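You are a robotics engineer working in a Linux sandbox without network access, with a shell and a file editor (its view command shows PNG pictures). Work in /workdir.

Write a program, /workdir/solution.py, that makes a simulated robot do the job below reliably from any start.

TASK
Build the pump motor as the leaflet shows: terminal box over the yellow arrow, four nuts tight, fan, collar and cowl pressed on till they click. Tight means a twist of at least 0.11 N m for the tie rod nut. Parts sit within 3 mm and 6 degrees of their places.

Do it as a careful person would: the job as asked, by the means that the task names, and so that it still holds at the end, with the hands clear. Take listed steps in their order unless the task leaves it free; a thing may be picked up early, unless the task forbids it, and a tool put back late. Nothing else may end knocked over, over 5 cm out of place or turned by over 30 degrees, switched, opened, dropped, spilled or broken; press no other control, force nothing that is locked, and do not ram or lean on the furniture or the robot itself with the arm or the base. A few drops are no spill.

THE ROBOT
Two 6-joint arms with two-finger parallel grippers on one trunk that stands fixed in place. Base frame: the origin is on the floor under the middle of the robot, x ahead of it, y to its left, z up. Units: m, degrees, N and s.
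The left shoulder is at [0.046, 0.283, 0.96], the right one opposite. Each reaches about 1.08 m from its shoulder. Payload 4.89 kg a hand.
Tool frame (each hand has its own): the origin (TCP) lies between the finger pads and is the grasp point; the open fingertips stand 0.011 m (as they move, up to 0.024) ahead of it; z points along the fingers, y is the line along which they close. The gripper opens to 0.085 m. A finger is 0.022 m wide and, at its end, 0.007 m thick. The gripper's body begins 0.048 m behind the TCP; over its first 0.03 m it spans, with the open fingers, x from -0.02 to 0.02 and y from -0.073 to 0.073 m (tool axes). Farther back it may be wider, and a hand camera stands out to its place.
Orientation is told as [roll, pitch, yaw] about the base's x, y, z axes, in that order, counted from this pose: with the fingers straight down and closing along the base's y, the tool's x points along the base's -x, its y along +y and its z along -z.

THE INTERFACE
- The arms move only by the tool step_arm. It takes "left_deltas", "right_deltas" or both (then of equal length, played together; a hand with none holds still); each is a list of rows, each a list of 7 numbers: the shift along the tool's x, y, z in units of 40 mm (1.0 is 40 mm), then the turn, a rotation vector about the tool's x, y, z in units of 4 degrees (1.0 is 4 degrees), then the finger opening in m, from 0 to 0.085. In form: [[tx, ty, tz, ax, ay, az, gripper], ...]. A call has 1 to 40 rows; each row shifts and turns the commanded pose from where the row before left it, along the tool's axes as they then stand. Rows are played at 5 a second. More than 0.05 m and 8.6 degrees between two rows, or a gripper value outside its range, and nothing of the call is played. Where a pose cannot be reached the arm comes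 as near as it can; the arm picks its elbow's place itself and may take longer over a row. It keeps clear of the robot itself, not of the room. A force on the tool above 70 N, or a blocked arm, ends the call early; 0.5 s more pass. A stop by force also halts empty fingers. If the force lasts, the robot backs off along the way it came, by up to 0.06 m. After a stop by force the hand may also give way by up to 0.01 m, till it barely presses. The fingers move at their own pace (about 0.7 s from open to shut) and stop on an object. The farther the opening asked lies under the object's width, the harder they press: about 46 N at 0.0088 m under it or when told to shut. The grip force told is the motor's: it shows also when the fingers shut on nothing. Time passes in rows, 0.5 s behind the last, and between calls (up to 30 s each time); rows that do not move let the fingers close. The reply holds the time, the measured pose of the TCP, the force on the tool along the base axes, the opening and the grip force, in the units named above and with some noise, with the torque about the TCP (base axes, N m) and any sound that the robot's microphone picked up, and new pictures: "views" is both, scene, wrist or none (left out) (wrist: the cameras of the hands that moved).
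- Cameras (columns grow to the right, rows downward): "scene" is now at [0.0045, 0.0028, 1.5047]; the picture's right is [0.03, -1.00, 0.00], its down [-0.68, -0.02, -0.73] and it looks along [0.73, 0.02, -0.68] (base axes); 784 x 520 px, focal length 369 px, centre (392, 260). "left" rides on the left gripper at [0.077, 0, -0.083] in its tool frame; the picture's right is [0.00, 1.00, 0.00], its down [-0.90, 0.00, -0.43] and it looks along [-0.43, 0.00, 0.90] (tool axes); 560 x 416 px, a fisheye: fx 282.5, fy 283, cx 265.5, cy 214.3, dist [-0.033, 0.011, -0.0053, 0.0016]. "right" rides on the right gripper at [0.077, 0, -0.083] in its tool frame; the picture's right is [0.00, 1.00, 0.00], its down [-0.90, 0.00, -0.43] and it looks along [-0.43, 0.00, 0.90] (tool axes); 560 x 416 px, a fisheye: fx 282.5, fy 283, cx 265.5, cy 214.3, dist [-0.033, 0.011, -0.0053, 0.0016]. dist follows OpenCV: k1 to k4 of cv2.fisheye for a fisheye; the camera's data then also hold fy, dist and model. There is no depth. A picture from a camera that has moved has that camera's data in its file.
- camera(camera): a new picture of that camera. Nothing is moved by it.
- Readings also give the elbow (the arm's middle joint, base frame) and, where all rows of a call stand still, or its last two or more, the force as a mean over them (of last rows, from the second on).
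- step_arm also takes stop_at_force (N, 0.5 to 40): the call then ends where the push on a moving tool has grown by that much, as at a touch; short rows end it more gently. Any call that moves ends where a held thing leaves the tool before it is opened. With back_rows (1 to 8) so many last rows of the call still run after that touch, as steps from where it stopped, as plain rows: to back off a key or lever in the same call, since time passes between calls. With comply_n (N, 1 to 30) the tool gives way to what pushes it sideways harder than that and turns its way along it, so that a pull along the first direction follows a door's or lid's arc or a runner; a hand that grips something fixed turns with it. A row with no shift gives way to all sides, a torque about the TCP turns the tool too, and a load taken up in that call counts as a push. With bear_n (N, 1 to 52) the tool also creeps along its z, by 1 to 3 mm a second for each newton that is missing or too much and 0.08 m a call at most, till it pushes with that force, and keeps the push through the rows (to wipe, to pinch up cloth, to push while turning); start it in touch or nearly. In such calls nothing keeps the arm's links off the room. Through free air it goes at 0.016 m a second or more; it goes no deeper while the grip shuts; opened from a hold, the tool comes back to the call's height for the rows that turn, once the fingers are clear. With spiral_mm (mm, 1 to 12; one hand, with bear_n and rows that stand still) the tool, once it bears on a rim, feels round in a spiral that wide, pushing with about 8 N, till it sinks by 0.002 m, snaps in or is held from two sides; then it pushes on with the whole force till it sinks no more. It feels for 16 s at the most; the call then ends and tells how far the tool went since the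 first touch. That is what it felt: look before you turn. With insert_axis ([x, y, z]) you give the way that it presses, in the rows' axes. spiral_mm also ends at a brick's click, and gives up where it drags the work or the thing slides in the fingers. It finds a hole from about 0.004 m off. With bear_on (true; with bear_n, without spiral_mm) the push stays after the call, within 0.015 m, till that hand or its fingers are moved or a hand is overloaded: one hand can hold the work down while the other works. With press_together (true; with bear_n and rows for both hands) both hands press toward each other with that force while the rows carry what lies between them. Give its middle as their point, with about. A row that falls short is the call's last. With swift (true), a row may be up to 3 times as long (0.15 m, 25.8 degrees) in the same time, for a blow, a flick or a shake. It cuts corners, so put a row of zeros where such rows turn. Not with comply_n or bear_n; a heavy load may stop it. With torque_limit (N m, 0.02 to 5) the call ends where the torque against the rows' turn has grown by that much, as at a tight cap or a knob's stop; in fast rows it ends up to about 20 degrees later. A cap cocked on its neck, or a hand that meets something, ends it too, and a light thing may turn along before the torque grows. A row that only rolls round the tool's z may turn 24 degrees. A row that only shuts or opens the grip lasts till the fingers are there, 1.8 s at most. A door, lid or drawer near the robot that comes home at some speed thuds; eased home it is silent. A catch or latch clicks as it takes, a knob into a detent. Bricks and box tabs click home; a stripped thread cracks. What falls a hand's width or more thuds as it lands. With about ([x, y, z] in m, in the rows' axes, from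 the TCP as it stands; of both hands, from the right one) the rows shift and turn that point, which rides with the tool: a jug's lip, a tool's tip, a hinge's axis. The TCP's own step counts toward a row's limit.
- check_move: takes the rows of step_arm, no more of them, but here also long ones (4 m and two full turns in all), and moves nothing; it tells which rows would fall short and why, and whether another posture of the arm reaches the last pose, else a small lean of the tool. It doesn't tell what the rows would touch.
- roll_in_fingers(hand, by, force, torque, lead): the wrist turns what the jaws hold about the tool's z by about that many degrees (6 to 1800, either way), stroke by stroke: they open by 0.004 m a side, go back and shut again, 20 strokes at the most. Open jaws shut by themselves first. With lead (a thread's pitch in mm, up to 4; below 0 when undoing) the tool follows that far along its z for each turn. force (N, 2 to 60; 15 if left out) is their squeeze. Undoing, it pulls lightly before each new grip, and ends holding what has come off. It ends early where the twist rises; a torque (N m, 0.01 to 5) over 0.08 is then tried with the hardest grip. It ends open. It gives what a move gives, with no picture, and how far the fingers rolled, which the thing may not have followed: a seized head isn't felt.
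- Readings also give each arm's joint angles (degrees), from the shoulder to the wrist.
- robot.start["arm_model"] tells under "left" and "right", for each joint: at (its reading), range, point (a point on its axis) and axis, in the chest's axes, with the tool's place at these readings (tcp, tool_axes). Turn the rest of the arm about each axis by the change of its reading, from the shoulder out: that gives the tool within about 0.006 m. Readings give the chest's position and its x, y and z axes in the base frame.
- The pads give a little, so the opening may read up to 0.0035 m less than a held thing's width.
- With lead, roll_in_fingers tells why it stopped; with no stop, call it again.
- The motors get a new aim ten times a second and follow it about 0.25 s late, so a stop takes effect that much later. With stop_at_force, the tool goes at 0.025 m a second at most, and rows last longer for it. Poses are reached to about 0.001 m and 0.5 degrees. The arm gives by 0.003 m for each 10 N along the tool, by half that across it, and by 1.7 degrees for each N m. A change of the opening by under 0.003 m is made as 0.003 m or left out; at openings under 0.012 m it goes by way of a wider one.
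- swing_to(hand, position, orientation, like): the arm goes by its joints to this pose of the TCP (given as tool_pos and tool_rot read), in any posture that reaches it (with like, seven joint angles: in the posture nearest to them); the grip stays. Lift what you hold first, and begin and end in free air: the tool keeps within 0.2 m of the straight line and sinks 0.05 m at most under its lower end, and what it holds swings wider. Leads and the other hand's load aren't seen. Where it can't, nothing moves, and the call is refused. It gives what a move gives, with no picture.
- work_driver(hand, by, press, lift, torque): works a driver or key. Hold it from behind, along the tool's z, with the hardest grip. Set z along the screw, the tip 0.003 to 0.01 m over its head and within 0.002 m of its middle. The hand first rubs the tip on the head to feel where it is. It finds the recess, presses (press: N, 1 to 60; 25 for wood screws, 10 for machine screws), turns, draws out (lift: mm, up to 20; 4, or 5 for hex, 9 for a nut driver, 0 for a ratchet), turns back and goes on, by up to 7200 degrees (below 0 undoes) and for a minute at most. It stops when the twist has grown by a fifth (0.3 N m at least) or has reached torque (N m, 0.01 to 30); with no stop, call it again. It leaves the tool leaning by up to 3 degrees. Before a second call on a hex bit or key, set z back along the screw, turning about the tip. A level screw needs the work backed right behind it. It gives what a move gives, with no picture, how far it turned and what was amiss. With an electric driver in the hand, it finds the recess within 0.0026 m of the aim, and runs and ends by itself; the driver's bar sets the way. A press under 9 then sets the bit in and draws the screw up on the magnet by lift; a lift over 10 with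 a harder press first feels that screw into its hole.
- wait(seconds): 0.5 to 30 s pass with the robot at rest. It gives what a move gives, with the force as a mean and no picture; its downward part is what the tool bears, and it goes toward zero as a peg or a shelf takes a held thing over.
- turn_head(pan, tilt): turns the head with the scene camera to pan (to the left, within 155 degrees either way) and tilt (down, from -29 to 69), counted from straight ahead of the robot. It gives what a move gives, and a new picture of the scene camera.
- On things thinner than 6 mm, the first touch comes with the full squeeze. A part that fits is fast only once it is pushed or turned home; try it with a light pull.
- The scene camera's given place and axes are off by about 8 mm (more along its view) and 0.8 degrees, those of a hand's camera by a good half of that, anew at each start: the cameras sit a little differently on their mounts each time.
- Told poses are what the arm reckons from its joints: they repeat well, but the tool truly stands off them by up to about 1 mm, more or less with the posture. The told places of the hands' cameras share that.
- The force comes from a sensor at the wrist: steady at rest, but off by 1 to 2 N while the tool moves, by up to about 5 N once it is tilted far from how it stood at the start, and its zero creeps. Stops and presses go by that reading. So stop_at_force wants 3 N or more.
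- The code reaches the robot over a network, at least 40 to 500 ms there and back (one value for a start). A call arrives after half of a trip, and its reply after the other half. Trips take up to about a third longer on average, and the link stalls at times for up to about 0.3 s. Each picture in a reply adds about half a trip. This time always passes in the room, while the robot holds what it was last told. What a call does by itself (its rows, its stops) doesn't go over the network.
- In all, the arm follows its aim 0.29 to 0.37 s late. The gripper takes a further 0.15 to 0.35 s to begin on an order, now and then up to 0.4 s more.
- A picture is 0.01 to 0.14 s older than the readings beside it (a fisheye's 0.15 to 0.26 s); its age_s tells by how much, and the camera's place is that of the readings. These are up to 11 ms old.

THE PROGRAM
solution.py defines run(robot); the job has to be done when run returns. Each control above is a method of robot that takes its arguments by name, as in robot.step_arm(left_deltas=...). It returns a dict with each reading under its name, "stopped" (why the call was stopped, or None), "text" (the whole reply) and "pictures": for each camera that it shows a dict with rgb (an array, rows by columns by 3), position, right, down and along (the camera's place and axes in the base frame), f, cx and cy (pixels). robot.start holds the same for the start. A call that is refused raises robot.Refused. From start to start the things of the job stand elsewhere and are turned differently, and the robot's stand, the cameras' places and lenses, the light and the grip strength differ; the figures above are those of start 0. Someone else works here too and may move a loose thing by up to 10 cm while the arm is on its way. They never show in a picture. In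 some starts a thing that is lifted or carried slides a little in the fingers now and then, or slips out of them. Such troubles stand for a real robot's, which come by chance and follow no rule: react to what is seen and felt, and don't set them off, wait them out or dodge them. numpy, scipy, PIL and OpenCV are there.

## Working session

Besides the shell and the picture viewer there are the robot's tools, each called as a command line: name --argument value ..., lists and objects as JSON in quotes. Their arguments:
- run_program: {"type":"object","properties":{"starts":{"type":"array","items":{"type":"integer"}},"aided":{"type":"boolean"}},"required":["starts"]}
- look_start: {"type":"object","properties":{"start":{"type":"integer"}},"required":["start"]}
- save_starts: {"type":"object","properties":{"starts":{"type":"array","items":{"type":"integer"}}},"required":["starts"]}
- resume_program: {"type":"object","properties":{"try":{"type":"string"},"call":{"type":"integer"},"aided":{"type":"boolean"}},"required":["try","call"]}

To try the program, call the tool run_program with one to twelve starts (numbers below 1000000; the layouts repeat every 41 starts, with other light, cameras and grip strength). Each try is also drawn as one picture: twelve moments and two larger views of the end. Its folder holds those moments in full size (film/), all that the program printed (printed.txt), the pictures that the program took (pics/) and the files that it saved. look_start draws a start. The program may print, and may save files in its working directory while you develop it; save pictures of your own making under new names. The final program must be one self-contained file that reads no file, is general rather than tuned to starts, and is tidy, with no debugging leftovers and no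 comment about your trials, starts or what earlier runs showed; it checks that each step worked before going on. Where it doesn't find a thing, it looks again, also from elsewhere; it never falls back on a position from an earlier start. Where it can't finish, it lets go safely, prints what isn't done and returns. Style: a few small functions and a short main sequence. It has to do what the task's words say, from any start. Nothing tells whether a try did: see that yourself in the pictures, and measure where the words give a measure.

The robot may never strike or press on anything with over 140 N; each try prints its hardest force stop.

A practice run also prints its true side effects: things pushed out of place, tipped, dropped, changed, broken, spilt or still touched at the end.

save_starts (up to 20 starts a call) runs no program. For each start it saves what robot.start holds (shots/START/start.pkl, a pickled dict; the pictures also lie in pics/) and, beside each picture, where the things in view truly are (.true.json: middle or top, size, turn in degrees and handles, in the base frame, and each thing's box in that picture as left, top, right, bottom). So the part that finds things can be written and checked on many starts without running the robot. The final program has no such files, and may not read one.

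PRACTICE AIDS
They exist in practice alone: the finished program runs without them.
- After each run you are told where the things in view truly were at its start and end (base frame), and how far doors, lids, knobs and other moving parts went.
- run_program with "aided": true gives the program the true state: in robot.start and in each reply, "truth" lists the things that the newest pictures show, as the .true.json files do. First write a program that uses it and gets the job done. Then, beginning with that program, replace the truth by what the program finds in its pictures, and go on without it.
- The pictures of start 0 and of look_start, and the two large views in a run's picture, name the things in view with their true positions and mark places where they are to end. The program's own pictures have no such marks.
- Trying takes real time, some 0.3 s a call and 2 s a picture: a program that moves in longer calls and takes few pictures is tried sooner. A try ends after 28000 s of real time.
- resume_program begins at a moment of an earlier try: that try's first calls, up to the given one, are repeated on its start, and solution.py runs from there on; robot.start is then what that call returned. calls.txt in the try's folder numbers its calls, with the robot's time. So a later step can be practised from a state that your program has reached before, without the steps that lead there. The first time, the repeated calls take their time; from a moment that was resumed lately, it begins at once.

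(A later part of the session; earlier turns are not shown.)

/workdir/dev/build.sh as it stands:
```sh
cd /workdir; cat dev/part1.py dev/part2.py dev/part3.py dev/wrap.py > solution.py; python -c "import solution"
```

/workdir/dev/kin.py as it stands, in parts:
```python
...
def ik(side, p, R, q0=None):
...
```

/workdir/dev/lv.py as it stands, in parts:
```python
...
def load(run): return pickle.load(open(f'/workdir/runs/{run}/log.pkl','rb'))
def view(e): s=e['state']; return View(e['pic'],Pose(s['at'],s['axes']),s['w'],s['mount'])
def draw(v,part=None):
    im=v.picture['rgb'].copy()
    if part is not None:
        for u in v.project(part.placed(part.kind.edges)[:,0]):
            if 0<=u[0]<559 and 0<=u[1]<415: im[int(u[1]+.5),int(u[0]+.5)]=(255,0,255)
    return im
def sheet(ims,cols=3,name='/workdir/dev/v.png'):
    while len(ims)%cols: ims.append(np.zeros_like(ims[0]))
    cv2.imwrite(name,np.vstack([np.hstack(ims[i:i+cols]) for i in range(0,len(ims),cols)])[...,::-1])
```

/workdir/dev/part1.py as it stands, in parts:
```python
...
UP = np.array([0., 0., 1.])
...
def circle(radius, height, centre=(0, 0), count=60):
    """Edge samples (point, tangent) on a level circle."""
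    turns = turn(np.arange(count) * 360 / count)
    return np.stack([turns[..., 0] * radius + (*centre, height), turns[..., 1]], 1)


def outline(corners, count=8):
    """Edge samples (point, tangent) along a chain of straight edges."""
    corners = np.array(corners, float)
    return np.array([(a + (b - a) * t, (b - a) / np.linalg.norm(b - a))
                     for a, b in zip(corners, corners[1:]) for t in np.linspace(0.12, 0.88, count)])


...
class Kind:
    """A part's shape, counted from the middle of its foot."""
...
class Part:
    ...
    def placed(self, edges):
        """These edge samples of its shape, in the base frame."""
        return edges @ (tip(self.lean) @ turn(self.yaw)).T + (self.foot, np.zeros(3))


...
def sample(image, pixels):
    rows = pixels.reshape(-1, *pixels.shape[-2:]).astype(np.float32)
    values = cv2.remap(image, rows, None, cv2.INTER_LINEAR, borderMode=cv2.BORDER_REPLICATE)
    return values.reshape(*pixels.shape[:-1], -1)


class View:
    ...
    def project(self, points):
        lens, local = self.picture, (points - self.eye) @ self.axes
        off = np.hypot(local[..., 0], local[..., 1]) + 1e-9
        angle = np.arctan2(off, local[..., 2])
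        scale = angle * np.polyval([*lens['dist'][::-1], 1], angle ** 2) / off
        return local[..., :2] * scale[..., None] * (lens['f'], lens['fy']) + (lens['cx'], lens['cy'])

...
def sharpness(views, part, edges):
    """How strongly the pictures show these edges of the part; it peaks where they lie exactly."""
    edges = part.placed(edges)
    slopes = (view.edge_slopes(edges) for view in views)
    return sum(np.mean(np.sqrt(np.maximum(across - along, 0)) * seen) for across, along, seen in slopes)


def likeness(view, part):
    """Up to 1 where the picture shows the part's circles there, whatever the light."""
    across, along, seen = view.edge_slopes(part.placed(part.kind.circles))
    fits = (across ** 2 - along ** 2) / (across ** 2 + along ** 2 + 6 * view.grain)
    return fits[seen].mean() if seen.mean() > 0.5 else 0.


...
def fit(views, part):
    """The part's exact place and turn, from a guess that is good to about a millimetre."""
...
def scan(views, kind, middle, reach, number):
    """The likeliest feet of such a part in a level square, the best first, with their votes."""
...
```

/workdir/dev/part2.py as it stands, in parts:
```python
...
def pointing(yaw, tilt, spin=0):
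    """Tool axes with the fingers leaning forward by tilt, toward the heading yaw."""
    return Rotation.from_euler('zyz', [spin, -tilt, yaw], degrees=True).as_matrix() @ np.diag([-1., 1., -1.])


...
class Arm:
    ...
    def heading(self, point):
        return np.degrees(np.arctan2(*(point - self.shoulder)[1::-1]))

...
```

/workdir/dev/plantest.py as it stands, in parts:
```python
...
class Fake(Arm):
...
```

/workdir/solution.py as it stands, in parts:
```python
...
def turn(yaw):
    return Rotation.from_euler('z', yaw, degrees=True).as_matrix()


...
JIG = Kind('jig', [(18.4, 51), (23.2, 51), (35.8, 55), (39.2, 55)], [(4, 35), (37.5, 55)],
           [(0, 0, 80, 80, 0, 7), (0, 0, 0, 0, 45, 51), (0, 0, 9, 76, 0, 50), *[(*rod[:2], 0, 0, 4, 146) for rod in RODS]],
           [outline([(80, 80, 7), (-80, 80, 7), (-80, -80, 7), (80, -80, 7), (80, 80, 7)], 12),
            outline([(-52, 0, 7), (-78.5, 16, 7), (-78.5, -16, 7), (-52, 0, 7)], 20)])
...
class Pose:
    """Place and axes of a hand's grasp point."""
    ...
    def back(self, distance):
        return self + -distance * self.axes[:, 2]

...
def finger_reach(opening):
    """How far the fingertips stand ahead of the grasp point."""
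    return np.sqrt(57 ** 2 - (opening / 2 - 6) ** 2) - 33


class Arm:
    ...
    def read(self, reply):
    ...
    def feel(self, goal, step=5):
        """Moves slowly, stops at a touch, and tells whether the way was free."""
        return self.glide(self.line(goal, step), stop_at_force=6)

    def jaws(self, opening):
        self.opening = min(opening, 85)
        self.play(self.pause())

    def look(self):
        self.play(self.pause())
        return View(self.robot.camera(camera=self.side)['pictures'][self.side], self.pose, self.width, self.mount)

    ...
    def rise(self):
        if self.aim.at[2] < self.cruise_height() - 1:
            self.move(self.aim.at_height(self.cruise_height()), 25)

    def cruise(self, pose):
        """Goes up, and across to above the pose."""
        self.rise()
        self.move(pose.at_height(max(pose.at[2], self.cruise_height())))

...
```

```bash
cd /workdir; cat dev/wrap.py; cat dev/quick.py; cat dev/calib.py; cat dev/lv.py; cat dev/plantest.py; ls runs | tail -20
```

```text
# ======== development wrapper
import pickle as _pickle, traceback as _tb
_NAMES = {WASHER:'wave washer',BEARING:'orange-sealed bearing',ROTOR:'motor rotor',SHIELD:'rear end shield',STATOR:'upright stator housing',NUT:'tie rod nut',FAN:'cooling fan',COLLAR:'fan collar',COWL:'fan cowl'}
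class _Spy:
    def __init__(s, robot): s.r, s.start, s.n, s.log, s.truth, s.t, s.out = robot, robot.start, 0, [], [], 0, open('notes.txt', 'w'); s.Refused = robot.Refused
    def __getattr__(s, name):
        f = getattr(s.r, name)
        def call(**kw):
            r = f(**kw); s.last = r; s.n += 1; s.t = r.get('time_s', s.t); s.truth = r.get('truth', s.truth)
            if r.get('stopped') and 'as was asked' not in r['stopped']: s.say('  STOP', r['stopped'][:150])
            if r.get('heard'): s.say('  HEARD', r['heard'])
            if name != 'check_move' and any('out of reach' in k for k in r): s.say('  SHORT', [(k, v) for k, v in r.items() if 'out of reach' in k])
            _watch(s)
            if name == 'camera': s.log.append(dict(n=s.n, side=kw['camera'], pic=r['pictures'][kw['camera']], truth=r.get('truth'), where=[f.name for f in _tb.extract_stack()[-6:-1]], state=_state(kw['camera'])))
            return r
        return call
    def say(s, *a): print(s.n, int(s.t), *a, file=s.out, flush=True)
_arms = {}
def _state(side):
    a = _arms.get(side)
    if a is None: return None
    h = a.hold
    return dict(at=a.pose.at, axes=a.pose.axes, w=a.width, mount=a.mount, jig=a.jig and (a.jig.foot, a.jig.yaw), hold=h and (h.step.kind.name, h.part.foot, h.part.yaw, h.pose.at, h.pose.axes))
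_init = Arm.__init__
def _arm_init(self, robot, side): _init(self, robot, side); _arms[side] = self
Arm.__init__ = _arm_init
_buf = []
def _true(s, k, foot):
    c = [o for o in s.truth or [] if o['name'] == _NAMES[k]]
    if not c: return ''
    o = min(c, key=lambda o: np.linalg.norm(np.array(o['centre']) * 1000 - foot)); f = np.r_[np.array(o['centre'][:2]), o['foot_top_z'][0]] * 1000
    if k is STATOR: f = f + turn(o['yaw'] + 90)[:, 0] * 11.5
    return 'true %s d %s y%d t%d' % (_f(f, 0), _f(f - foot), o['yaw'], o['tilt'])
def _f(v, n=1): return '(' + ' '.join('%.*f' % (n, x) for x in v) + ')'
_last = {}
_ref = {}
def _watch(s):
    for side, a in _arms.items():
        h = a.hold
        if not h or not s.last or side + '_tool_pos' not in s.last: continue
        c = [o for o in s.truth or [] if o['name'] == _NAMES[h.step.kind]]
        if not c: continue
        at = 1000 * np.array(s.last[side + '_tool_pos'])
        o = min(c, key=lambda o: np.linalg.norm(np.array(o['centre']) * 1000 - at))
        axes = Rotation.from_euler('xyz', s.last[side + '_tool_rot'], degrees=True).as_matrix() @ pointing(0, 0)
        d = (np.array(o['centre']) * 1000 - at) @ axes
        if np.linalg.norm(d) > 300: continue
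        old = _ref.get(id(h))
        if old is None: _ref[id(h)] = (d, o['tilt'], h); continue
        if np.linalg.norm(d - old[0]) > 2.2 or abs(o['tilt'] - old[1]) > 2:
            s.say('  MOVED', h.step.kind.name[:6], _f(d - old[0]), 't%d' % o['tilt'], 'at', _f(at, 0), [f.name for f in _tb.extract_stack()[-8:-3]])
            _ref[id(h)] = (d, o['tilt'], h)
def note(tag, arm, goal=None, look=False, nut=None, when=True, log=False):
    if not when: return
    if log: _buf.append(tag); return
    if look: arm.look()
    s = arm.robot; t = ''
    if arm.hold: _last[arm.side] = arm.hold
    h = arm.hold or (_last.get(arm.side) if tag.split()[0] in ('pushed', 'click', 'pressed', 'SLIP') else None)
    if nut: t = _true(s, NUT, nut.foot) + ' ' + ' '.join(_buf); _buf.clear()
    elif h:
        foot = arm.pose.at + arm.pose.axes @ h.pose.axes.T @ (h.part.foot - h.pose.at); k = h.step.kind
        t = k.name[:6] + ' ' + (_true(s, k, foot) or _f(foot))
    s.say(tag, t, ('togo %s' % _f(arm.pose.at - goal.at)) if goal else '', 'w%.1f F%s' % (arm.width, _f(arm.force, 0)))
_run = run
def run(robot):
    spy = _Spy(robot)
    try: _run(spy)
    except Exception: spy.say(_tb.format_exc()); raise
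    finally: _pickle.dump(spy.log, open('log.pkl', 'wb'))

for _s in NUTS: _s.finish = None
tighten = lambda arm, nut: None

_mount = mount
def mount(job, step):
    arm = job.use(step.side)
    seat = Part(step.kind, arm.jig.foot + turn(arm.jig.yaw) @ step.seat, arm.jig.yaw)
    if step.kind is not NUT or step is NUTS[0] or step is NUTS[1]:
        arm.rise(); arm.jaws(85); note('NEG ' + step.kind.name, arm); find_fallen(arm, seat)
    part = _mount(job, step)
    if step.kind is not NUT or step is NUTS[0] or step is NUTS[1]:
        arm.rise(); arm.jaws(85); note('POS ' + step.kind.name, arm); find_fallen(arm, seat)
    return part
import sys, pickle; sys.path.insert(0,'/workdir')
exec(open('/workdir/dev/part1.py').read()+open('/workdir/dev/part2.py').read()+open('/workdir/dev/part3.py').read())
np.set_printoptions(precision=2,suppress=True,linewidth=200)
def load(run): return pickle.load(open(f'/workdir/runs/{run}/log.pkl','rb'))
def view(e): s=e['state']; return View(e['pic'],Pose(s['at'],s['axes']),s['w'],s['mount'])
def draw(v,part=None):
    im=v.picture['rgb'].copy()
    if part is not None:
        for u in v.project(part.placed(part.kind.edges)[:,0]):
            if 0<=u[0]<559 and 0<=u[1]<415: im[int(u[1]+.5),int(u[0]+.5)]=(255,0,255)
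    return im
def sheet(ims,cols=3,name='/workdir/dev/v.png'):
    while len(ims)%cols: ims.append(np.zeros_like(ims[0]))
    cv2.imwrite(name,np.vstack([np.hstack(ims[i:i+cols]) for i in range(0,len(ims),cols)])[...,::-1])
import sys, json, glob; sys.path.insert(0,'/workdir/dev')
import kin
exec(open('/workdir/dev/part1.py').read()+open('/workdir/dev/part2.py').read()+open('/workdir/dev/part3.py').read())
NAMES = {'wave washer':WASHER,'orange-sealed bearing':BEARING,'motor rotor':ROTOR,'rear end shield':SHIELD,'upright stator housing':STATOR,'tie rod nut':NUT,'cooling fan':FAN,'fan collar':COLLAR,'fan cowl':COWL}
def parts(s):
    T={}
    for f in glob.glob(f'/workdir/shots/{s}/pics/*.true.json'):
        d=json.load(open(f))
        for o in (d if isinstance(d,list) else d.get('things',d)): T[(o['name'],tuple(o['centre']))]=o
    out=[]
    for o in T.values():
        if o['name'] not in NAMES: continue
        k=NAMES[o['name']]; f=np.r_[o['centre'][:2],o['foot_top_z'][0]]*1000
        if k is STATOR: f=f+turn(o['yaw']+90)[:,0]*11.5
        out.append(Part(k,f,wrap(o['yaw']+90,k.period)))
    return out
class Fake(Arm):
    def __init__(s, side):
        s.side=side; s.sign=1 if side=='left' else -1; s.shoulder=np.array([46,283*s.sign,960.]); s.hold=None; s.jig=Part(JIG,np.array([850,40,740.]),0)
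    def reaches(s,pose):
        p=pose+turn(s.heading(pose.at))[:,0]*6
        return kin.ik(s.side,p.at/1000,p.axes)[1]<1
class J: pass
if __name__=='__main__':
  for s in range(40):
    P=parts(s); arms={sd:Fake(sd) for sd in ('left','right')}; job=J(); job.fixed=[arms['left'].jig]
    for sd,a in arms.items(): a.parts=[p for p in P if p.kind in [st.kind for st in CORE+NUTS+TOP if st.side==sd]]
    line=[]
    for st in CORE+NUTS+TOP:
        a=arms[st.side]
        if any(p.kind is st.kind for p in a.parts):
            pl=plan_grip(job,a,st,[])
            if pl is None: line.append(st.kind.name[:4]+':NONE')
            else:
                others=job.fixed+[o for o in a.parts if o is not pl.part]
                c=min(room(hand_points(pl.pose.back(b),st.width+12),others) for b in (0,LAST_LOOK))
                a.hold=pl; foot=a.jig.foot+st.seat; g=pl.pose_at(foot,placing_heading(a,foot))
                ok=a.reaches(g) and a.reaches(g.at_height(a.cruise_height() if st.kind is not ROTOR else g.at[2]+50)); a.hold=None
                if c<8 or pl.tilt!=st.tilts[0] or not ok: line.append('%s:t%d c%d%s'%(st.kind.name[:4],pl.tilt,c,'' if ok else ' NOREACH'))
                a.parts.remove(pl.part)
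                if st.kind is ROTOR: job.fixed.append(Part(ROTOR_STAND,pl.part.foot))
        job.fixed.append(Part(st.kind,arms['left'].jig.foot+st.seat,0))
    if line: print(s,*line,end=' | ')
033_start2
034_start2
035_start2
036_start2
037_start2
037_start3
037_start5
037_start6
038_start10
038_start11
038_start15
038_start2
038_start5
038_start7
038_start8
038_start9
039_start15
039_start21
039_start5
039_start7
```

```bash
cd /workdir; cat runs/039_start7/notes.txt | cut -c1-200 | tail -60; ls runs/039_start7; cat runs/039_start7/printed.txt
```

```text
338 524 gripped tilt 0 bearin true (749 151 740) d (0.3 1.2 2.0) y-95 t0  w34.7 F(0 0 -0)
340 529   MOVED bearin (0.0 0.6 3.1) t0 at (749 149 960) ['carry', 'cruise', 'rise', 'move', 'glide']
344 538 lowered bearin true (850 40 866) d (0.5 1.2 -0.9) y-73 t0 togo (0.1 0.1 2.2) w34.7 F(1 0 0)
347 542 pushed False bearin true (850 40 866) d (0.2 1.3 -0.8) y-73 t0 togo (0.2 -0.1 -0.1) w34.7 F(-1 1 15)
352 549 POS bearing   w85.1 F(0 -1 -1)
361 559 fallen [ 0.5 -0.2 -1.2] y0.0 lean [-0.  0.] like [0.57, 0.49, 0.5]    w85.1 F(1 0 -1)
362 562 NEG rear end shield   w85.1 F(1 0 -1)
371 572 fallen [  2.7   0.6 -14.3] y-6.9 lean [-1.3  3.1] like [0.41, 0.57, 0.56]    w85.1 F(0 1 -1)
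383 594 gripped tilt 0 rear e true (840 426 740) d (0.6 1.0 1.6) y-78 t0  w45.9 F(1 0 0)
389 610 lowered rear e true (850 40 865) d (0.5 1.0 1.6) y-90 t0 togo (0.1 0.1 0.8) w45.9 F(-0 0 -2)
392 613 pushed False rear e true (850 40 865) d (0.3 1.1 1.7) y-90 t0 togo (0.2 -0.0 0.4) w45.9 F(-1 1 14)
409 635 pushed False rear e true (851 39 864) d (0.6 0.7 -10.2) y-90 t0 togo (-0.3 -0.4 -1.3) w24.9 F(-2 2 47)
410 637 pressed rear e true (850 40 864) d (0.1 1.6 -10.4) y-90 t0 togo (0.4 -0.4 -0.0) w24.1 F(2 0 6)
412 640 POS rear end shield   w85.1 F(1 0 -1)
422 651 fallen [-0.9  0.3  0.8] y0.0 lean [ 0. -0.] like [0.42, 0.49, 0.5]    w85.1 F(1 1 -0)
424 658 NEG nut   w85.1 F(1 -1 0)
433 668 fallen [-0.6 -5.2 -2.2] y1.5 lean [ 11.9 -35.7] like [0.02, 0.49, 0.47]    w85.1 F(1 -0 -0)
445 689 gripped tilt 33 nut true (673 -255 740) d (0.3 0.9 -0.8) y-11 t0  w10.1 F(1 -1 -1)
451 704 lowered nut true (890 79 885) d (1.5 0.3 -0.8) y-29 t0 togo (-0.8 0.4 2.5) w10.1 F(-0 -2 4)
454 707 lowered nut true (890 79 885) d (0.8 -0.0 -1.1) y-29 t1 togo (0.1 0.7 2.9) w10.1 F(-1 -1 5)
457 711 lowered nut true (889 79 882) d (1.3 0.8 -1.0) y-29 t0 togo (-1.5 -0.1 -0.2) w10.1 F(-0 -1 -1)
461 716 POS nut   w85.1 F(1 -1 -1)
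470 726 fallen [-0.2  0.1 -1. ] y-29.9 lean [ 0. -0.] like [0.85, 0.9, 0.92]    w85.1 F(1 -0 -0)
471 728 NEG nut   w85.1 F(0 -0 -0)
480 738 fallen [ 0.6  0.7 -8.2] y3.3 lean [ 35. -24.] like [0.16, 0.45, 0.44]    w85.1 F(1 -0 -1)
492 758 gripped tilt 33 nut true (773 -108 740) d (1.3 -0.3 -0.8) y-48 t1  w10.1 F(1 -1 1)
494 762   STOP stopped in row 6 (right hand): the held thing left the tool; the commanded pose is now the measured one
494 762   MOVED nut (73.8 5.3 85.5) t90 at (766 -108 881) ['carry', 'cruise', 'rise', 'move', 'glide']
494 762 SLIP nut true (756 -105 738) d (-15.6 2.1 -115.4) y-110 t90  w0.0 F(1 -1 0)
508 777 survey cow(1015 -298 739 0) fan(878 -327 740 0) col(685 -206 740 0) nut(783 -184 740 4) nut(794 -147 740 -8)   w85.1 F(1 -1 0)
517 793 fallen [-10.5  -8.3   6.2] y21.6 lean [-0.  0.] like [0.08, 0.41, 0.38]    w85.1 F(1 -0 -0)
529 812 gripped tilt 33 nut true (783 -184 740) d (0.2 0.9 -0.9) y-117 t0  w10.1 F(1 -0 -0)
535 826 lowered nut true (811 1 882) d (0.8 0.5 -0.5) y-152 t0 togo (-0.8 -0.5 -0.7) w10.1 F(-1 -3 -1)
539 832 POS nut   w85.1 F(1 -1 -1)
548 841 fallen [ 0.  -0.1 -1.1] y27.1 lean [-0.  0.] like [0.67, 0.64, 0.72]    w85.1 F(1 0 -0)
560 862 gripped tilt 33 nut true (794 -147 740) d (0.9 -0.1 -0.5) y-70 t0  w10.1 F(1 -2 1)
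562 865   STOP stopped in row 6 (right hand): the held thing left the tool; the commanded pose is now the measured one
562 865   MOVED nut (86.5 3.5 69.7) t90 at (787 -146 875) ['carry', 'cruise', 'rise', 'move', 'glide']
562 865 SLIP nut true (760 -138 740) d (-33.0 9.3 -106.9) y-129 t90  w0.0 F(1 -2 0)
576 880 survey cow(1016 -299 739 0) fan(878 -327 740 0) col(685 -205 739 0)   w84.8 F(1 -1 0)
585 897 fallen [ 5.1  5.9 -7.5] y-18.0 lean [ 68.5 -32.2] like [0.79, 0.37, 0.43]    w84.8 F(1 -0 -0)
585 897 miss None   w84.8 F(1 -0 -0)
598 912 survey cow(1015 -298 739 0) fan(878 -327 740 0) col(685 -206 739 0) nut(1053 -333 742 -4)   w84.8 F(1 -1 0)
607 928 fallen [ 5.5  5.9 -7.5] y24.3 lean [ 69.7 -35.3] like [0.84, 0.39, 0.43]    w84.8 F(1 -0 -0)
607 928 miss None   w84.8 F(1 -0 -0)
620 943 survey cow(1014 -298 739 0) fan(878 -327 740 0) col(686 -205 739 0) nut(1060 -329 739 -5)   w84.8 F(1 -1 1)
629 960 fallen [ 5.6  5.5 -7.7] y-20.9 lean [ 65.7 -35.7] like [0.8, 0.26, 0.48]    w84.8 F(1 0 -0)
629 960 miss None   w84.8 F(1 0 -0)
642 975 survey cow(1016 -298 739 0) fan(878 -327 740 0) col(684 -206 740 0)   w84.8 F(1 -1 0)
651 993 fallen [ 5.4  5.6 -7.7] y28.8 lean [ 67.6 -33.6] like [0.85, 0.37, 0.46]    w84.8 F(1 0 -0)
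651 993 miss None   w84.8 F(1 0 -0)
664 1007 survey cow(1016 -298 739 0) fan(878 -327 740 0) col(685 -206 739 0) nut(689 106 741 25)   w84.8 F(1 -1 0)
673 1024 fallen [ 3.7  5.4 -3.4] y-22.3 lean [ 88.5 -24.5] like [0.86, 0.2, 0.38]    w84.8 F(1 -0 -0)
682 1038 miss (array([689., 106., 741.]), 26)   w21.6 F(1 -2 0)
696 1055 survey cow(1015 -298 739 0) fan(878 -327 740 0) col(685 -206 740 0)   w85.1 F(1 -1 0)
705 1072 fallen [ 5.4  5.9 -6.3] y-20.7 lean [ 67.5 -38.4] like [0.8, 0.11, 0.33]    w85.1 F(1 -0 -0)
705 1072 miss None   w85.1 F(1 -0 -0)
718 1087 survey cow(1015 -298 739 0) fan(878 -327 740 0) col(685 -206 740 0)   w85.1 F(1 -1 1)
727 1104 fallen [ 5.1  5.4 -7.1] y-18.0 lean [ 65.7 -33.6] like [0.77, 0.42, 0.45]    w85.1 F(0 -0 -0)
727 1104 miss None   w85.1 F(0 -0 -0)
calls.txt
film
film.png
log.pkl
notes.txt
pics
printed.txt
solution.py
Looking again: the nut slipped out.
Looking again: the nut slipped out.
Not done: the nut could not be fitted. Still to fit: nut, nut, fan, collar, cowl
```

```bash
cd /workdir/dev; cat > t1.py <<'EOF'
from lv import *
L=load('039_start7')
es=[e for e in L if 562<e['n']<580]
for e in es:
    print(e['n'],e['where'][-3:],[ (o['centre'],o['yaw'],o['tilt'],o.get('size'),o['foot_top_z']) for o in e['truth'] if o['name']=='tie rod nut' and o['tilt']>45])
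print([o for o in es[0]['truth'] if o['name']=='tie rod nut'][:2])
sheet([e['pic']['rgb'].copy() for e in es[:4]],2)
EOF
python t1.py
```

```text
567 ['look_again', 'tour', 'look'] [([0.756, -0.105, 0.745], -110.0, 90, [0.012, 0.01, 0.009], [0.738, 0.752]), ([0.76, -0.138, 0.745], -129.0, 90, [0.012, 0.01, 0.009], [0.74, 0.75])]
570 ['look_again', 'tour', 'look'] [([0.756, -0.105, 0.745], -110.0, 90, [0.012, 0.01, 0.009], [0.738, 0.752]), ([0.76, -0.138, 0.745], -129.0, 90, [0.012, 0.01, 0.009], [0.74, 0.75])]
573 ['look_again', 'tour', 'look'] [([0.756, -0.105, 0.745], -110.0, 90, [0.012, 0.01, 0.009], [0.738, 0.752]), ([0.76, -0.138, 0.745], -129.0, 90, [0.012, 0.01, 0.009], [0.74, 0.75])]
576 ['look_again', 'tour', 'look'] [([0.756, -0.105, 0.745], -110.0, 90, [0.012, 0.01, 0.009], [0.738, 0.752]), ([0.76, -0.138, 0.745], -129.0, 90, [0.012, 0.01, 0.009], [0.74, 0.75])]
579 ['look_again', 'find_fallen', 'look'] [([0.756, -0.105, 0.745], -110.0, 90, [0.012, 0.01, 0.009], [0.738, 0.752]), ([0.76, -0.138, 0.745], -129.0, 90, [0.012, 0.01, 0.009], [0.74, 0.75])]
[{'name': 'tie rod nut', 'centre': [0.811, 0.001, 0.886], 'size': [0.012, 0.01, 0.009], 'yaw': -152.0, 'tilt': 0, 'foot_top_z': [0.882, 0.891]}, {'name': 'tie rod nut', 'centre': [0.756, -0.105, 0.745], 'size': [0.012, 0.01, 0.009], 'yaw': -110.0, 'tilt': 90, 'foot_top_z': [0.738, 0.752]}]
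```

View /workdir/dev/v.png

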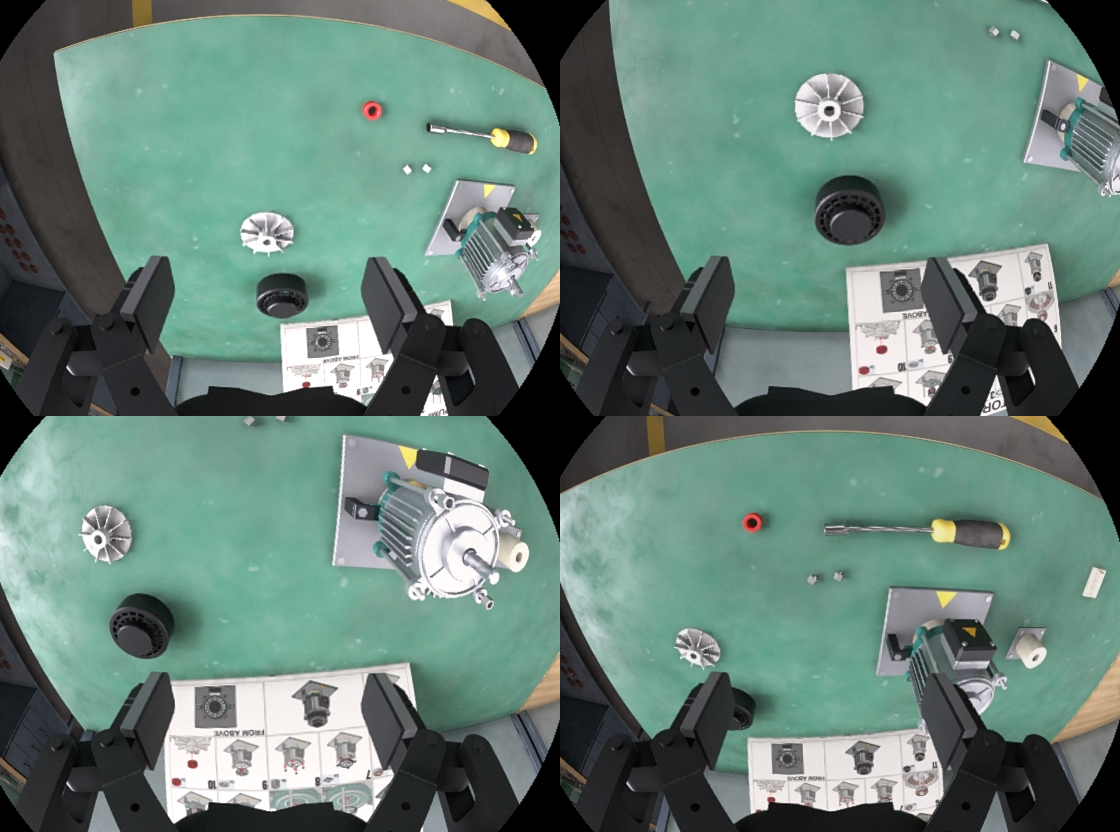

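```bash
cd /workdir/dev; cat kin.py; cat > t2.py <<'EOF'
import cv2, numpy as np, glob
ims=[cv2.resize(cv2.imread(glob.glob(f'/workdir/shots/{s}/pics/*scene.png')[0])[60:360,170:620],(270,180)) for s in range(0,40,2)]
cv2.imwrite('/workdir/dev/v.png',np.vstack([np.hstack(ims[i:i+5]) for i in range(0,20,5)]))
EOF
python t2.py; python - <<'EOF'
import pickle
d=pickle.load(open('/workdir/shots/0/start.pkl','rb'))
m=d['arm_model']['right']
print(m['range'], m['at'])
EOF
```

```text
import numpy as np, pickle
from scipy.spatial.transform import Rotation as Rot
from scipy.optimize import least_squares
R0 = np.diag([-1., 1., -1.])
def ori(yaw=0., pitch=0., roll=0.):
    return Rot.from_euler('xyz', [roll, pitch, yaw], degrees=True).as_matrix() @ R0
st = pickle.load(open('/workdir/shots/0/start.pkl', 'rb'))
def fk(side, q, frames=False):
    m = st['arm_model'][side]; R = np.eye(3); t = np.array(st['chest position'], float); pts = []
    for a0, a, p, ax in zip(m['at'], q, m['point'], m['axis']):
        pts.append(R @ np.array(p) + t)
        if not any(ax): continue
        Ri = Rot.from_rotvec(np.array(ax) / np.linalg.norm(ax) * np.radians(a - a0)).as_matrix()
        t = t + R @ (np.array(p) - Ri @ np.array(p)); R = R @ Ri
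    if frames: return pts
    return R @ np.array(m['tcp']) + t, R @ np.array(m['tool_axes']).T
def ik(side, p, R, q0=None):
    m = st['arm_model'][side]; q0 = np.array(m['at'] if q0 is None else q0, float); idx = [0, 1, 3, 4, 5, 6]
    lo, hi = np.array(m['range'])[idx].T
    def f(x):
        q = q0.copy(); q[idx] = x; a, B = fk(side, q)
        return np.r_[(a - p) * 1000, Rot.from_matrix(B.T @ R).as_rotvec() * 300]
    r = least_squares(f, np.clip(q0[idx], lo + .01, hi - .01), bounds=(lo, hi)); q = q0.copy(); q[idx] = r.x
    return q, np.linalg.norm(r.fun)
[[-170.0, 170.0], [-95.0, 112.0], [0.0, 0.0], [2.0, 164.0], [-66.0, 273.0], [-170.0, 170.0], [-175.0, 175.0]] [5.09, -4.21, 0.0, 102.19, 97.95, 89.97, 5.09]
```

View /workdir/dev/v.png

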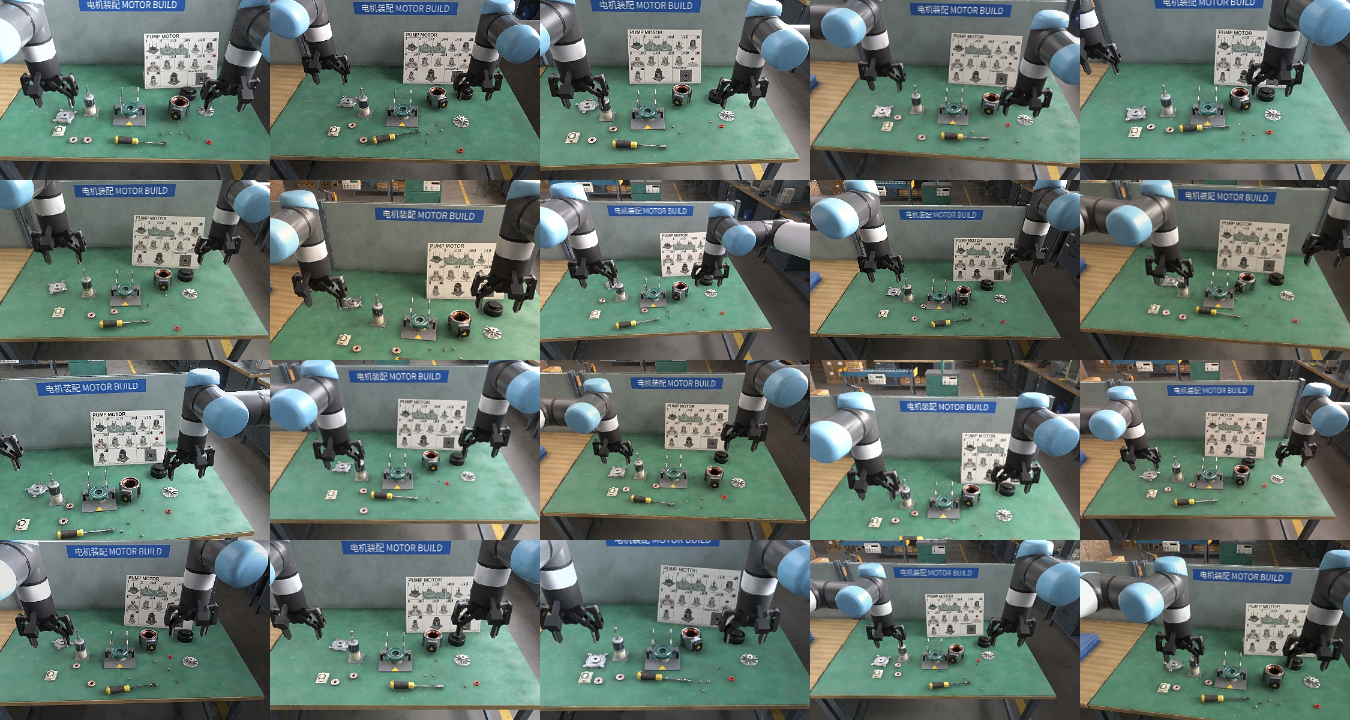

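```bash
cd /workdir/dev; cat > t3.py <<'EOF'
from plantest import *
np.set_printoptions(precision=0,suppress=True,linewidth=200)
a=Fake('right')
for p in [(760,-138),(670,-255),(740,0),(900,-150),(650,100)]:
    at=np.array([*p,750.]); h=a.heading(at)
    for tilt in (0,-65,-60):
        line=[]
        for dy in range(-180,181,30):
            q=None
            # follow a path from the standard pose
            for sh in np.linspace(0,1,8):
                q,e=kin.ik('right',at/1000,pointing(h+dy*sh,0),q)
            for sh in np.linspace(0,1,8):
                q,e=kin.ik('right',at/1000,pointing(h+dy,tilt*sh),q)
            line.append('%d:%s'%(dy,'ok' if e<1 else 'X'))
        print(p,tilt,*line)
EOF
python t3.py
```

```text
(760, -138) 0 -180:X -150:ok -120:ok -90:ok -60:ok -30:ok 0:ok 30:ok 60:ok 90:ok 120:ok 150:ok 180:X
(760, -138) -65 -180:X -150:ok -120:ok -90:ok -60:ok -30:X 0:X 30:X 60:X 90:ok 120:ok 150:ok 180:X
(760, -138) -60 -180:X -150:ok -120:ok -90:ok -60:ok -30:X 0:X 30:X 60:X 90:ok 120:ok 150:ok 180:X
(670, -255) 0 -180:X -150:ok -120:ok -90:ok -60:ok -30:ok 0:ok 30:ok 60:ok 90:ok 120:ok 150:ok 180:X
(670, -255) -65 -180:X -150:ok -120:ok -90:ok -60:ok -30:ok 0:ok 30:ok 60:ok 90:ok 120:ok 150:ok 180:X
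(670, -255) -60 -180:X -150:ok -120:ok -90:ok -60:ok -30:ok 0:ok 30:ok 60:ok 90:ok 120:ok 150:ok 180:X
(740, 0) 0 -180:X -150:ok -120:ok -90:ok -60:ok -30:ok 0:ok 30:ok 60:ok 90:ok 120:ok 150:ok 180:X
(740, 0) -65 -180:X -150:ok -120:ok -90:ok -60:X -30:X 0:X 30:X 60:X 90:ok 120:ok 150:ok 180:X
(740, 0) -60 -180:X -150:ok -120:ok -90:ok -60:X -30:X 0:X 30:X 60:X 90:ok 120:ok 150:ok 180:X
(900, -150) 0 -180:X -150:ok -120:ok -90:ok -60:ok -30:ok 0:ok 30:ok 60:ok 90:ok 120:ok 150:ok 180:X
(900, -150) -65 -180:X -150:ok -120:ok -90:ok -60:X -30:X 0:X 30:X 60:X 90:X 120:ok 150:ok 180:X
(900, -150) -60 -180:X -150:ok -120:ok -90:ok -60:X -30:X 0:X 30:X 60:X 90:X 120:ok 150:ok 180:X
(650, 100) 0 -180:X -150:ok -120:ok -90:ok -60:ok -30:ok 0:ok 30:ok 60:ok 90:ok 120:ok 150:ok 180:X
(650, 100) -65 -180:X -150:ok -120:ok -90:ok -60:X -30:X 0:X 30:X 60:X 90:ok 120:ok 150:ok 180:X
(650, 100) -60 -180:X -150:ok -120:ok -90:ok -60:ok -30:X 0:X 30:X 60:X 90:ok 120:ok 150:ok 180:X
```

```bash
cd /workdir/dev; cat > t4.py <<'EOF'
from lv import *
L=load('039_start7')
T=[e for e in L if e['n']>494 and e['where'][-2]=='tour']
corner=lambda a,x:(x,5.77*np.cos(np.radians(a)),5+5.77*np.sin(np.radians(a)))
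LY=Kind('lying',[(5.7,5)],[],[(0,0,0,0,7,10)],[outline([corner(a,-4.5),corner(a,4.5)]) for a in (0,60,120,180)]+[outline([corner(a,x) for a in (0,60,120,180)],4) for x in (-4.5,4.5)],180,4)
def hue(v,p):
    c=lambda r,h: np.median(sample(v.image,v.project(p.placed(circle(r,h))[:,0])),0)
    a,b=c(2,7),c(13,0)
    return np.linalg.norm(a/a.sum()-b/b.sum())*100, (b[1]-b[0])/b.sum()*100,(a[1]-a[0])/a.sum()*100
for i in range(0,len(T),4):
    vs=[view(e) for e in T[i:i+4]]
    jig=T[i]['state']['jig']
    tr=[o for o in T[i]['truth'] if o['name']=='tie rod nut' and o['tilt']>45]
    print('tour',T[i]['n'],[(o['centre'][:2],o['yaw']) for o in tr])
    for foot,vote in scan(vs,LY,np.array([830,-200,jig[0][2]]),320,7):
        p=fit(vs,Part(LY,foot))
        print('  ',foot[:2],'%.2f'%vote,p.foot.round(),'%d'%p.yaw,np.array([likeness(v,p) for v in vs]),np.array(hue(max(vs,key=lambda v:likeness(v,p)),p)).round())
EOF
python t4.py
```

```text
tour 499 [([0.756, -0.105], -110.0)]
   [ 685. -206.] 0.96 [ 685. -206.  742.] -11 [0.93 0.   0.   0.98] [ 9.  1. -9.]
   [ 756. -107.] 0.75 [ 755. -107.  743.] 70 [0.72 0.   0.   0.79] [4. 6. 0.]
   [ 784. -185.] 0.70 [ 784. -184.  744.] 67 [0.87 0.94 0.87 0.83] [4. 6. 0.]
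   [ 795. -148.] 0.65 [ 794. -147.  744.] -71 [0.88 0.93 0.87 0.78] [4. 6. 0.]
   [683. 114.] 0.54 [683. 114. 742.] 11 [0.   0.   0.   0.55] [ 5.  1. -1.]
   [954. -22.] 0.53 [956. -20. 737.] -13 [0.   0.87 0.71 0.75] [1. 6. 4.]
   [ 863. -336.] 0.53 [ 862. -336.  742.] 37 [0.6  0.68 0.52 0.47] [ 0. -0. -0.]
tour 567 [([0.756, -0.105], -110.0), ([0.76, -0.138], -129.0)]
   [ 685. -206.] 0.93 [ 685. -205.  742.] -13 [0.89 0.   0.   0.98] [ 10.   1. -12.]
   [ 756. -107.] 0.72 [ 756. -106.  742.] -16 [0.63 0.   0.   0.78] [ 4.  6. -0.]
   [ 760. -138.] 0.60 [ 760. -138.  743.] -32 [0.68 0.85 0.7  0.75] [4. 5. 0.]
   [954. -22.] 0.54 [956. -20. 736.] -8 [0.   0.85 0.75 0.73] [1. 6. 4.]
   [829. 109.] 0.54 [829. 111. 738.] -40 [0.13 0.   0.93 0.07] [ 1.  1. -0.]
   [ 862. -356.] 0.53 [ 864. -358.  737.] 69 [0.46 0.44 0.63 0.81] [2. 4. 0.]
   [683. 115.] 0.53 [683. 115. 741.] 9 [0.   0.   0.   0.54] [ 4.  1. -1.]
tour 589 [([0.756, -0.105], -110.0), ([0.76, -0.138], -129.0)]
   [ 685. -206.] 0.95 [ 685. -206.  742.] 4 [0.92 0.   0.   0.98] [ 11.   1. -12.]
   [ 760. -138.] 0.67 [ 760. -138.  742.] -39 [0.7  0.77 0.   0.63] [4. 5. 0.]
   [ 755. -106.] 0.57 [ 756. -106.  743.] -22 [0.7  0.88 0.7  0.61] [4. 6. 0.]
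   [860. -13.] 0.55 [862. -11. 733.] 16 [ 0.   -0.23  0.97  0.12] [ 1.  1. -0.]
   [953. -22.] 0.52 [956. -20. 737.] -16 [0.83 0.85 0.72 0.81] [1. 6. 4.]
   [1049.   17.] 0.51 [1054.   19.  737.] -61 [0.75 0.   0.79 0.74] [1. 6. 4.]
   [832.  92.] 0.48 [834.  98. 732.] -86 [ 0.   -0.06  0.91  0.35] [ 0.  0. -0.]
tour 611 [([0.756, -0.105], -110.0), ([0.76, -0.138], -129.0)]
   [ 685. -206.] 0.93 [ 685. -206.  742.] -52 [0.92 0.   0.   0.95] [ 15.  -0. -18.]
   [ 756. -106.] 0.75 [ 756. -106.  742.] -20 [0.73 0.78 0.8  0.64] [4. 6. 0.]
   [ 760. -138.] 0.71 [ 760. -138.  743.] -35 [0.64 0.82 0.74 0.78] [4. 5. 0.]
   [688. 116.] 0.57 [688. 116. 742.] 5 [0.   0.   0.   0.58] [ 4.  1. -1.]
   [924. -29.] 0.56 [924. -30. 743.] -85 [0.   0.54 0.76 0.18] [ 2.  2. -0.]
   [953. -23.] 0.55 [956. -21. 737.] -11 [0.   0.87 0.75 0.7 ] [1. 6. 4.]
   [1062. -330.] 0.55 [1102. -326.  702.] -20 [0.17 0.8  0.   0.16] [ 1.  0. -1.]
tour 633 [([0.756, -0.105], -110.0), ([0.76, -0.138], -129.0)]
   [ 685. -205.] 0.95 [ 684. -206.  743.] 4 [0.92 0.   0.   0.99] [ 6.  3. -4.]
   [ 756. -106.] 0.78 [ 756. -106.  742.] -14 [0.68 0.77 0.78 0.85] [ 4.  6. -0.]
   [855.   1.] 0.59 [854.  -6. 754.] 4 [0.   0.15 0.98 0.27] [1. 1. 0.]
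   [ 761. -138.] 0.58 [ 760. -138.  743.] -37 [0.71 0.7  0.74 0.81] [4. 6. 0.]
   [924. -28.] 0.57 [922. -31. 746.] 88 [0.   0.78 0.8  0.55] [ 2.  2. -0.]
   [954. -24.] 0.55 [957. -20. 736.] -13 [0.   0.88 0.77 0.82] [1. 6. 4.]
   [ 860. -323.] 0.52 [ 861. -324.  740.] -3 [0.41 0.41 0.72 0.42] [ 0. -0. -0.]
tour 655 [([0.756, -0.105], -110.0), ([0.76, -0.138], -129.0)]
   [ 685. -206.] 0.95 [ 685. -206.  742.] 3 [0.93 0.   0.   0.99] [ 10.   1. -11.]
   [781. 114.] 0.75 [779. 112. 745.] -4 [0.83 0.   0.   0.87] [ 4.  5. -0.]
   [ 757. -107.] 0.67 [ 756. -106.  743.] -22 [0.68 0.   0.   0.65] [4. 6. 0.]
   [ 761. -139.] 0.63 [ 760. -139.  743.] -43 [0.73 0.   0.   0.59] [4. 5. 0.]
   [ 868. -312.] 0.57 [ 867. -312.  743.] -40 [0.67 0.67 0.52 0.39] [ 0. -0. -1.]
   [954. -22.] 0.52 [956. -20. 735.] -14 [0.   0.8  0.68 0.78] [1. 6. 4.]
   [854. -15.] 0.52 [855. -14. 732.] 55 [ 0.29  0.16  0.97 -0.02] [ 1.  1. -0.]
tour 687 [([0.756, -0.105], -110.0), ([0.76, -0.138], -129.0)]
   [ 685. -206.] 0.94 [ 685. -206.  742.] 3 [0.9  0.93 0.   0.98] [ 15.   1. -17.]
   [ 756. -106.] 0.73 [ 756. -106.  743.] -19 [0.62 0.78 0.83 0.61] [4. 6. 0.]
   [ 761. -139.] 0.69 [ 761. -139.  743.] -37 [0.63 0.89 0.74 0.74] [4. 5. 0.]
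   [859. 107.] 0.53 [858. 107. 742.] 15 [ 0.   -0.15  0.91  0.02] [ 0.  0. -0.]
   [ 862. -335.] 0.52 [ 861. -335.  742.] 27 [0.43 0.78 0.29 0.4 ] [ 0. -0. -0.]
   [953. -23.] 0.50 [956. -20. 737.] -16 [0.81 0.83 0.74 0.71] [1. 6. 4.]
   [ 862. -356.] 0.50 [ 865. -357.  738.] 80 [0.64 0.4  0.62 0.79] [2. 4. 0.]
tour 709 [([0.756, -0.105], -110.0), ([0.76, -0.138], -129.0)]
   [ 685. -206.] 0.93 [ 684. -206.  743.] -2 [0.92 0.   0.   0.96] [ 5.  1. -5.]
   [ 756. -106.] 0.77 [ 756. -106.  742.] -19 [0.71 0.   0.84 0.71] [4. 6. 0.]
   [ 761. -138.] 0.71 [ 760. -138.  743.] -39 [0.68 0.75 0.82 0.76] [4. 5. 0.]
   [953. -23.] 0.57 [956. -21. 737.] -7 [0.   0.88 0.76 0.73] [1. 6. 4.]
   [924. -29.] 0.57 [924. -29. 741.] -88 [0.   0.27 0.85 0.42] [ 2.  2. -0.]
   [687. 118.] 0.56 [686. 118. 741.] 6 [0.   0.   0.   0.57] [ 4.  2. -1.]
   [ 902. -333.] 0.54 [ 900. -332.  747.] 79 [0.21 0.73 0.76 0.  ] [ 1.  1. -0.]
```

```bash
cd /workdir/dev; mkdir -p v3; cp part*.py v3/; cat > mkresume.py <<'EOF'
"""python mkresume.py RUN CALL NDONE BODYFILE : dev solution that takes the arms' state from a log"""
import sys, pickle, subprocess, numpy as np
run, call, ndone, body = sys.argv[1], int(sys.argv[2]), int(sys.argv[3]), open(sys.argv[4]).read()
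L = pickle.load(open(f'/workdir/runs/{run}/log.pkl', 'rb'))
st = {}
for e in L:
    if e['n'] <= call and e['state']['jig']: st[e['side']] = (e['state']['mount'].tolist(), e['state']['jig'][0].tolist(), float(e['state']['jig'][1]))
subprocess.run('sh /workdir/dev/build.sh', shell=True)
open('/workdir/solution.py', 'a').write(f'''
def restore(job, side):
    for sd, (mount_, foot, yaw) in {st!r}.items():
        a = job.arms[sd]; a.mount = np.array(mount_); a.jig = Part(JIG, np.array(foot), yaw); a.opening = a.width if a.width > 2 else 0
    job.arm = a = job.arms[side]
    job.fixed = [a.jig] + [Part(s.kind, a.jig.foot + turn(a.jig.yaw) @ s.seat, a.jig.yaw) for s in job.todo[:{ndone}]]
    job.todo = job.todo[{ndone}:]
    return a
''' + body)
EOF
cat > b1.py <<'EOF'
def build(job):
    arm = restore(job, 'right')
    arm.rise(); arm.jaws(23)
    for foot, yaw in (((756, -105.5, 740), -20), ((760, -138, 740), -39)):
        for dy in (0, 90):
            axes = pointing(yaw + dy, 0)
            pose = Pose(np.array(foot) + turn(yaw + dy) @ (-7.5, 0, 1), axes).back(finger_reach(11))
            arm.cruise(pose.back(45)); arm.look()
            arm.feel(pose.back(45)); arm.look()
    arm.rise()
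EOF
python mkresume.py 039_start7 562 8 b1.py; sed -n 560,564p ../runs/039_start7/calls.txt
```

```text
560 862.0 s step_arm
561 863.7 s step_arm
562 865.4 s step_arm
563 867.1 s step_arm
564 869.1 s step_arm
```

resume_program --try "039_start7" --call 562 --aided true

```text
start 7: the program ran to its end; ended at 927 s after 31 calls; force stops 0; side effects: none; picture: runs/040_start7/film.png
truly, at the start (base frame, m): wave washer middle [0.73, 0.37, 0.755], turned -90.0 degrees; orange-sealed bearing middle [0.749, 0.15, 0.745], turned -95.0 degrees; orange-sealed bearing middle [0.74, 0.278, 0.745], turned -54.0 degrees; motor rotor middle [0.87, 0.24, 0.825], turned -90.0 degrees; upright stator housing middle [0.91, -0.12, 0.778], turned -134.0 degrees; rear end shield middle [0.84, 0.427, 0.749], turned -77.0 degrees; cooling fan middle [0.877, -0.327, 0.751], turned -103.0 degrees; fan collar middle [0.684, -0.205, 0.744], turned -59.0 degrees; fan cowl middle [1.015, -0.298, 0.765], turned -115.0 degrees; nut driver middle [0.688, -0.008, 0.755], turned -86.0 degrees
truly, at the end (base frame, m): wave washer middle [0.85, 0.04, 0.783], turned -90.0 degrees; orange-sealed bearing middle [0.851, 0.039, 0.871], turned -73.0 degrees; orange-sealed bearing middle [0.851, 0.04, 0.789], turned -42.0 degrees; motor rotor middle [0.851, 0.04, 0.838], turned -78.0 degrees; upright stator housing middle [0.838, 0.04, 0.83], turned -91.0 degrees; rear end shield middle [0.85, 0.04, 0.873], turned -90.0 degrees; tie rod nut middle [0.811, 0.001, 0.886], turned -152.0 degrees; cooling fan middle [0.877, -0.327, 0.751], turned -103.0 degrees; fan collar middle [0.684, -0.205, 0.744], turned -59.0 degrees; fan cowl middle [1.015, -0.298, 0.765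], turned -115.0 degrees
Done: the motor is built.
```

```bash
cd /workdir/dev; cat > t5.py <<'EOF'
from lv import *
L=load('040_start7')
corner=lambda a,x:(x,5.77*np.cos(np.radians(a)),5+5.77*np.sin(np.radians(a)))
LY=Kind('lying',[(5.7,5)],[],[(0,0,0,0,7,10)],[outline([corner(a,-4.5),corner(a,4.5)]) for a in (0,60,120,180)]+[outline([corner(a,x) for a in (0,60,120,180)],4) for x in (-4.5,4.5)],180,4)
ims=[]
for i in range(0,8,2):
    vs=[view(e) for e in L[i:i+2]]
    foot=np.array((756,-105.5,740.) if i<4 else (760,-138,740.))
    f=scan(vs[-1:],LY,foot,8,1)[0][0]
    p=fit(vs,Part(LY,f))
    print(f,p.foot,p.yaw,[likeness(v,p) for v in vs],[(o['centre'],o['yaw']) for o in L[i]['truth'] if o['name']=='tie rod nut' and o['tilt']>45])
    print(np.array([sharpness(vs,replace(p,yaw=p.yaw+d),LY.edges) for d in range(0,180,15)]))
    for v in vs:
        u=v.project(p.foot+5*UP).astype(int)
        for im in (v.picture['rgb'],draw(v,p)):
            ims.append(cv2.resize(im[u[1]-25:u[1]+25,u[0]-25:u[0]+25],None,fx=5,fy=5,interpolation=cv2.INTER_NEAREST))
sheet(ims,4)
EOF
python t5.py
```

```text
[ 758.  -107.5  740. ] [ 755.97 -106.09  742.41] 79.41670242907281 [np.float64(0.7340060447958303), np.float64(0.3940864373718046)] [([0.756, -0.105, 0.745], -110.0), ([0.76, -0.138, 0.745], -129.0)]
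[1.35 1.16 1.02 0.98 1.13 1.16 1.14 1.17 1.13 1.09 1.15 1.23]
[ 756.  -104.5  740. ] [ 755.5  -106.99  744.41] -22.455080255675483 [np.float64(0.8490880689335756), np.float64(0.5520398068214077)] [([0.756, -0.105, 0.745], -110.0), ([0.76, -0.138, 0.745], -129.0)]
[2.06 1.83 1.51 1.36 1.42 1.53 1.56 1.55 1.45 1.34 1.48 1.78]
[ 762. -140.  740.] [ 761.15 -139.44  740.22] 55.75107880824328 [np.float64(0.6366270372584619), np.float64(0.5716045276810073)] [([0.756, -0.105, 0.745], -110.0), ([0.76, -0.138, 0.745], -129.0)]
[1.25 1.12 0.96 0.88 1.   1.06 1.05 1.06 1.09 1.03 1.04 1.13]
[ 761. -137.  740.] [ 760.65 -137.81  741.21] -34.422049580928274 [np.float64(0.8175757695253053), np.float64(0.5852881675214593)] [([0.756, -0.105, 0.745], -110.0), ([0.76, -0.138, 0.745], -129.0)]
[1.97 1.64 1.36 1.27 1.42 1.48 1.46 1.43 1.3  1.3  1.52 1.83]
```

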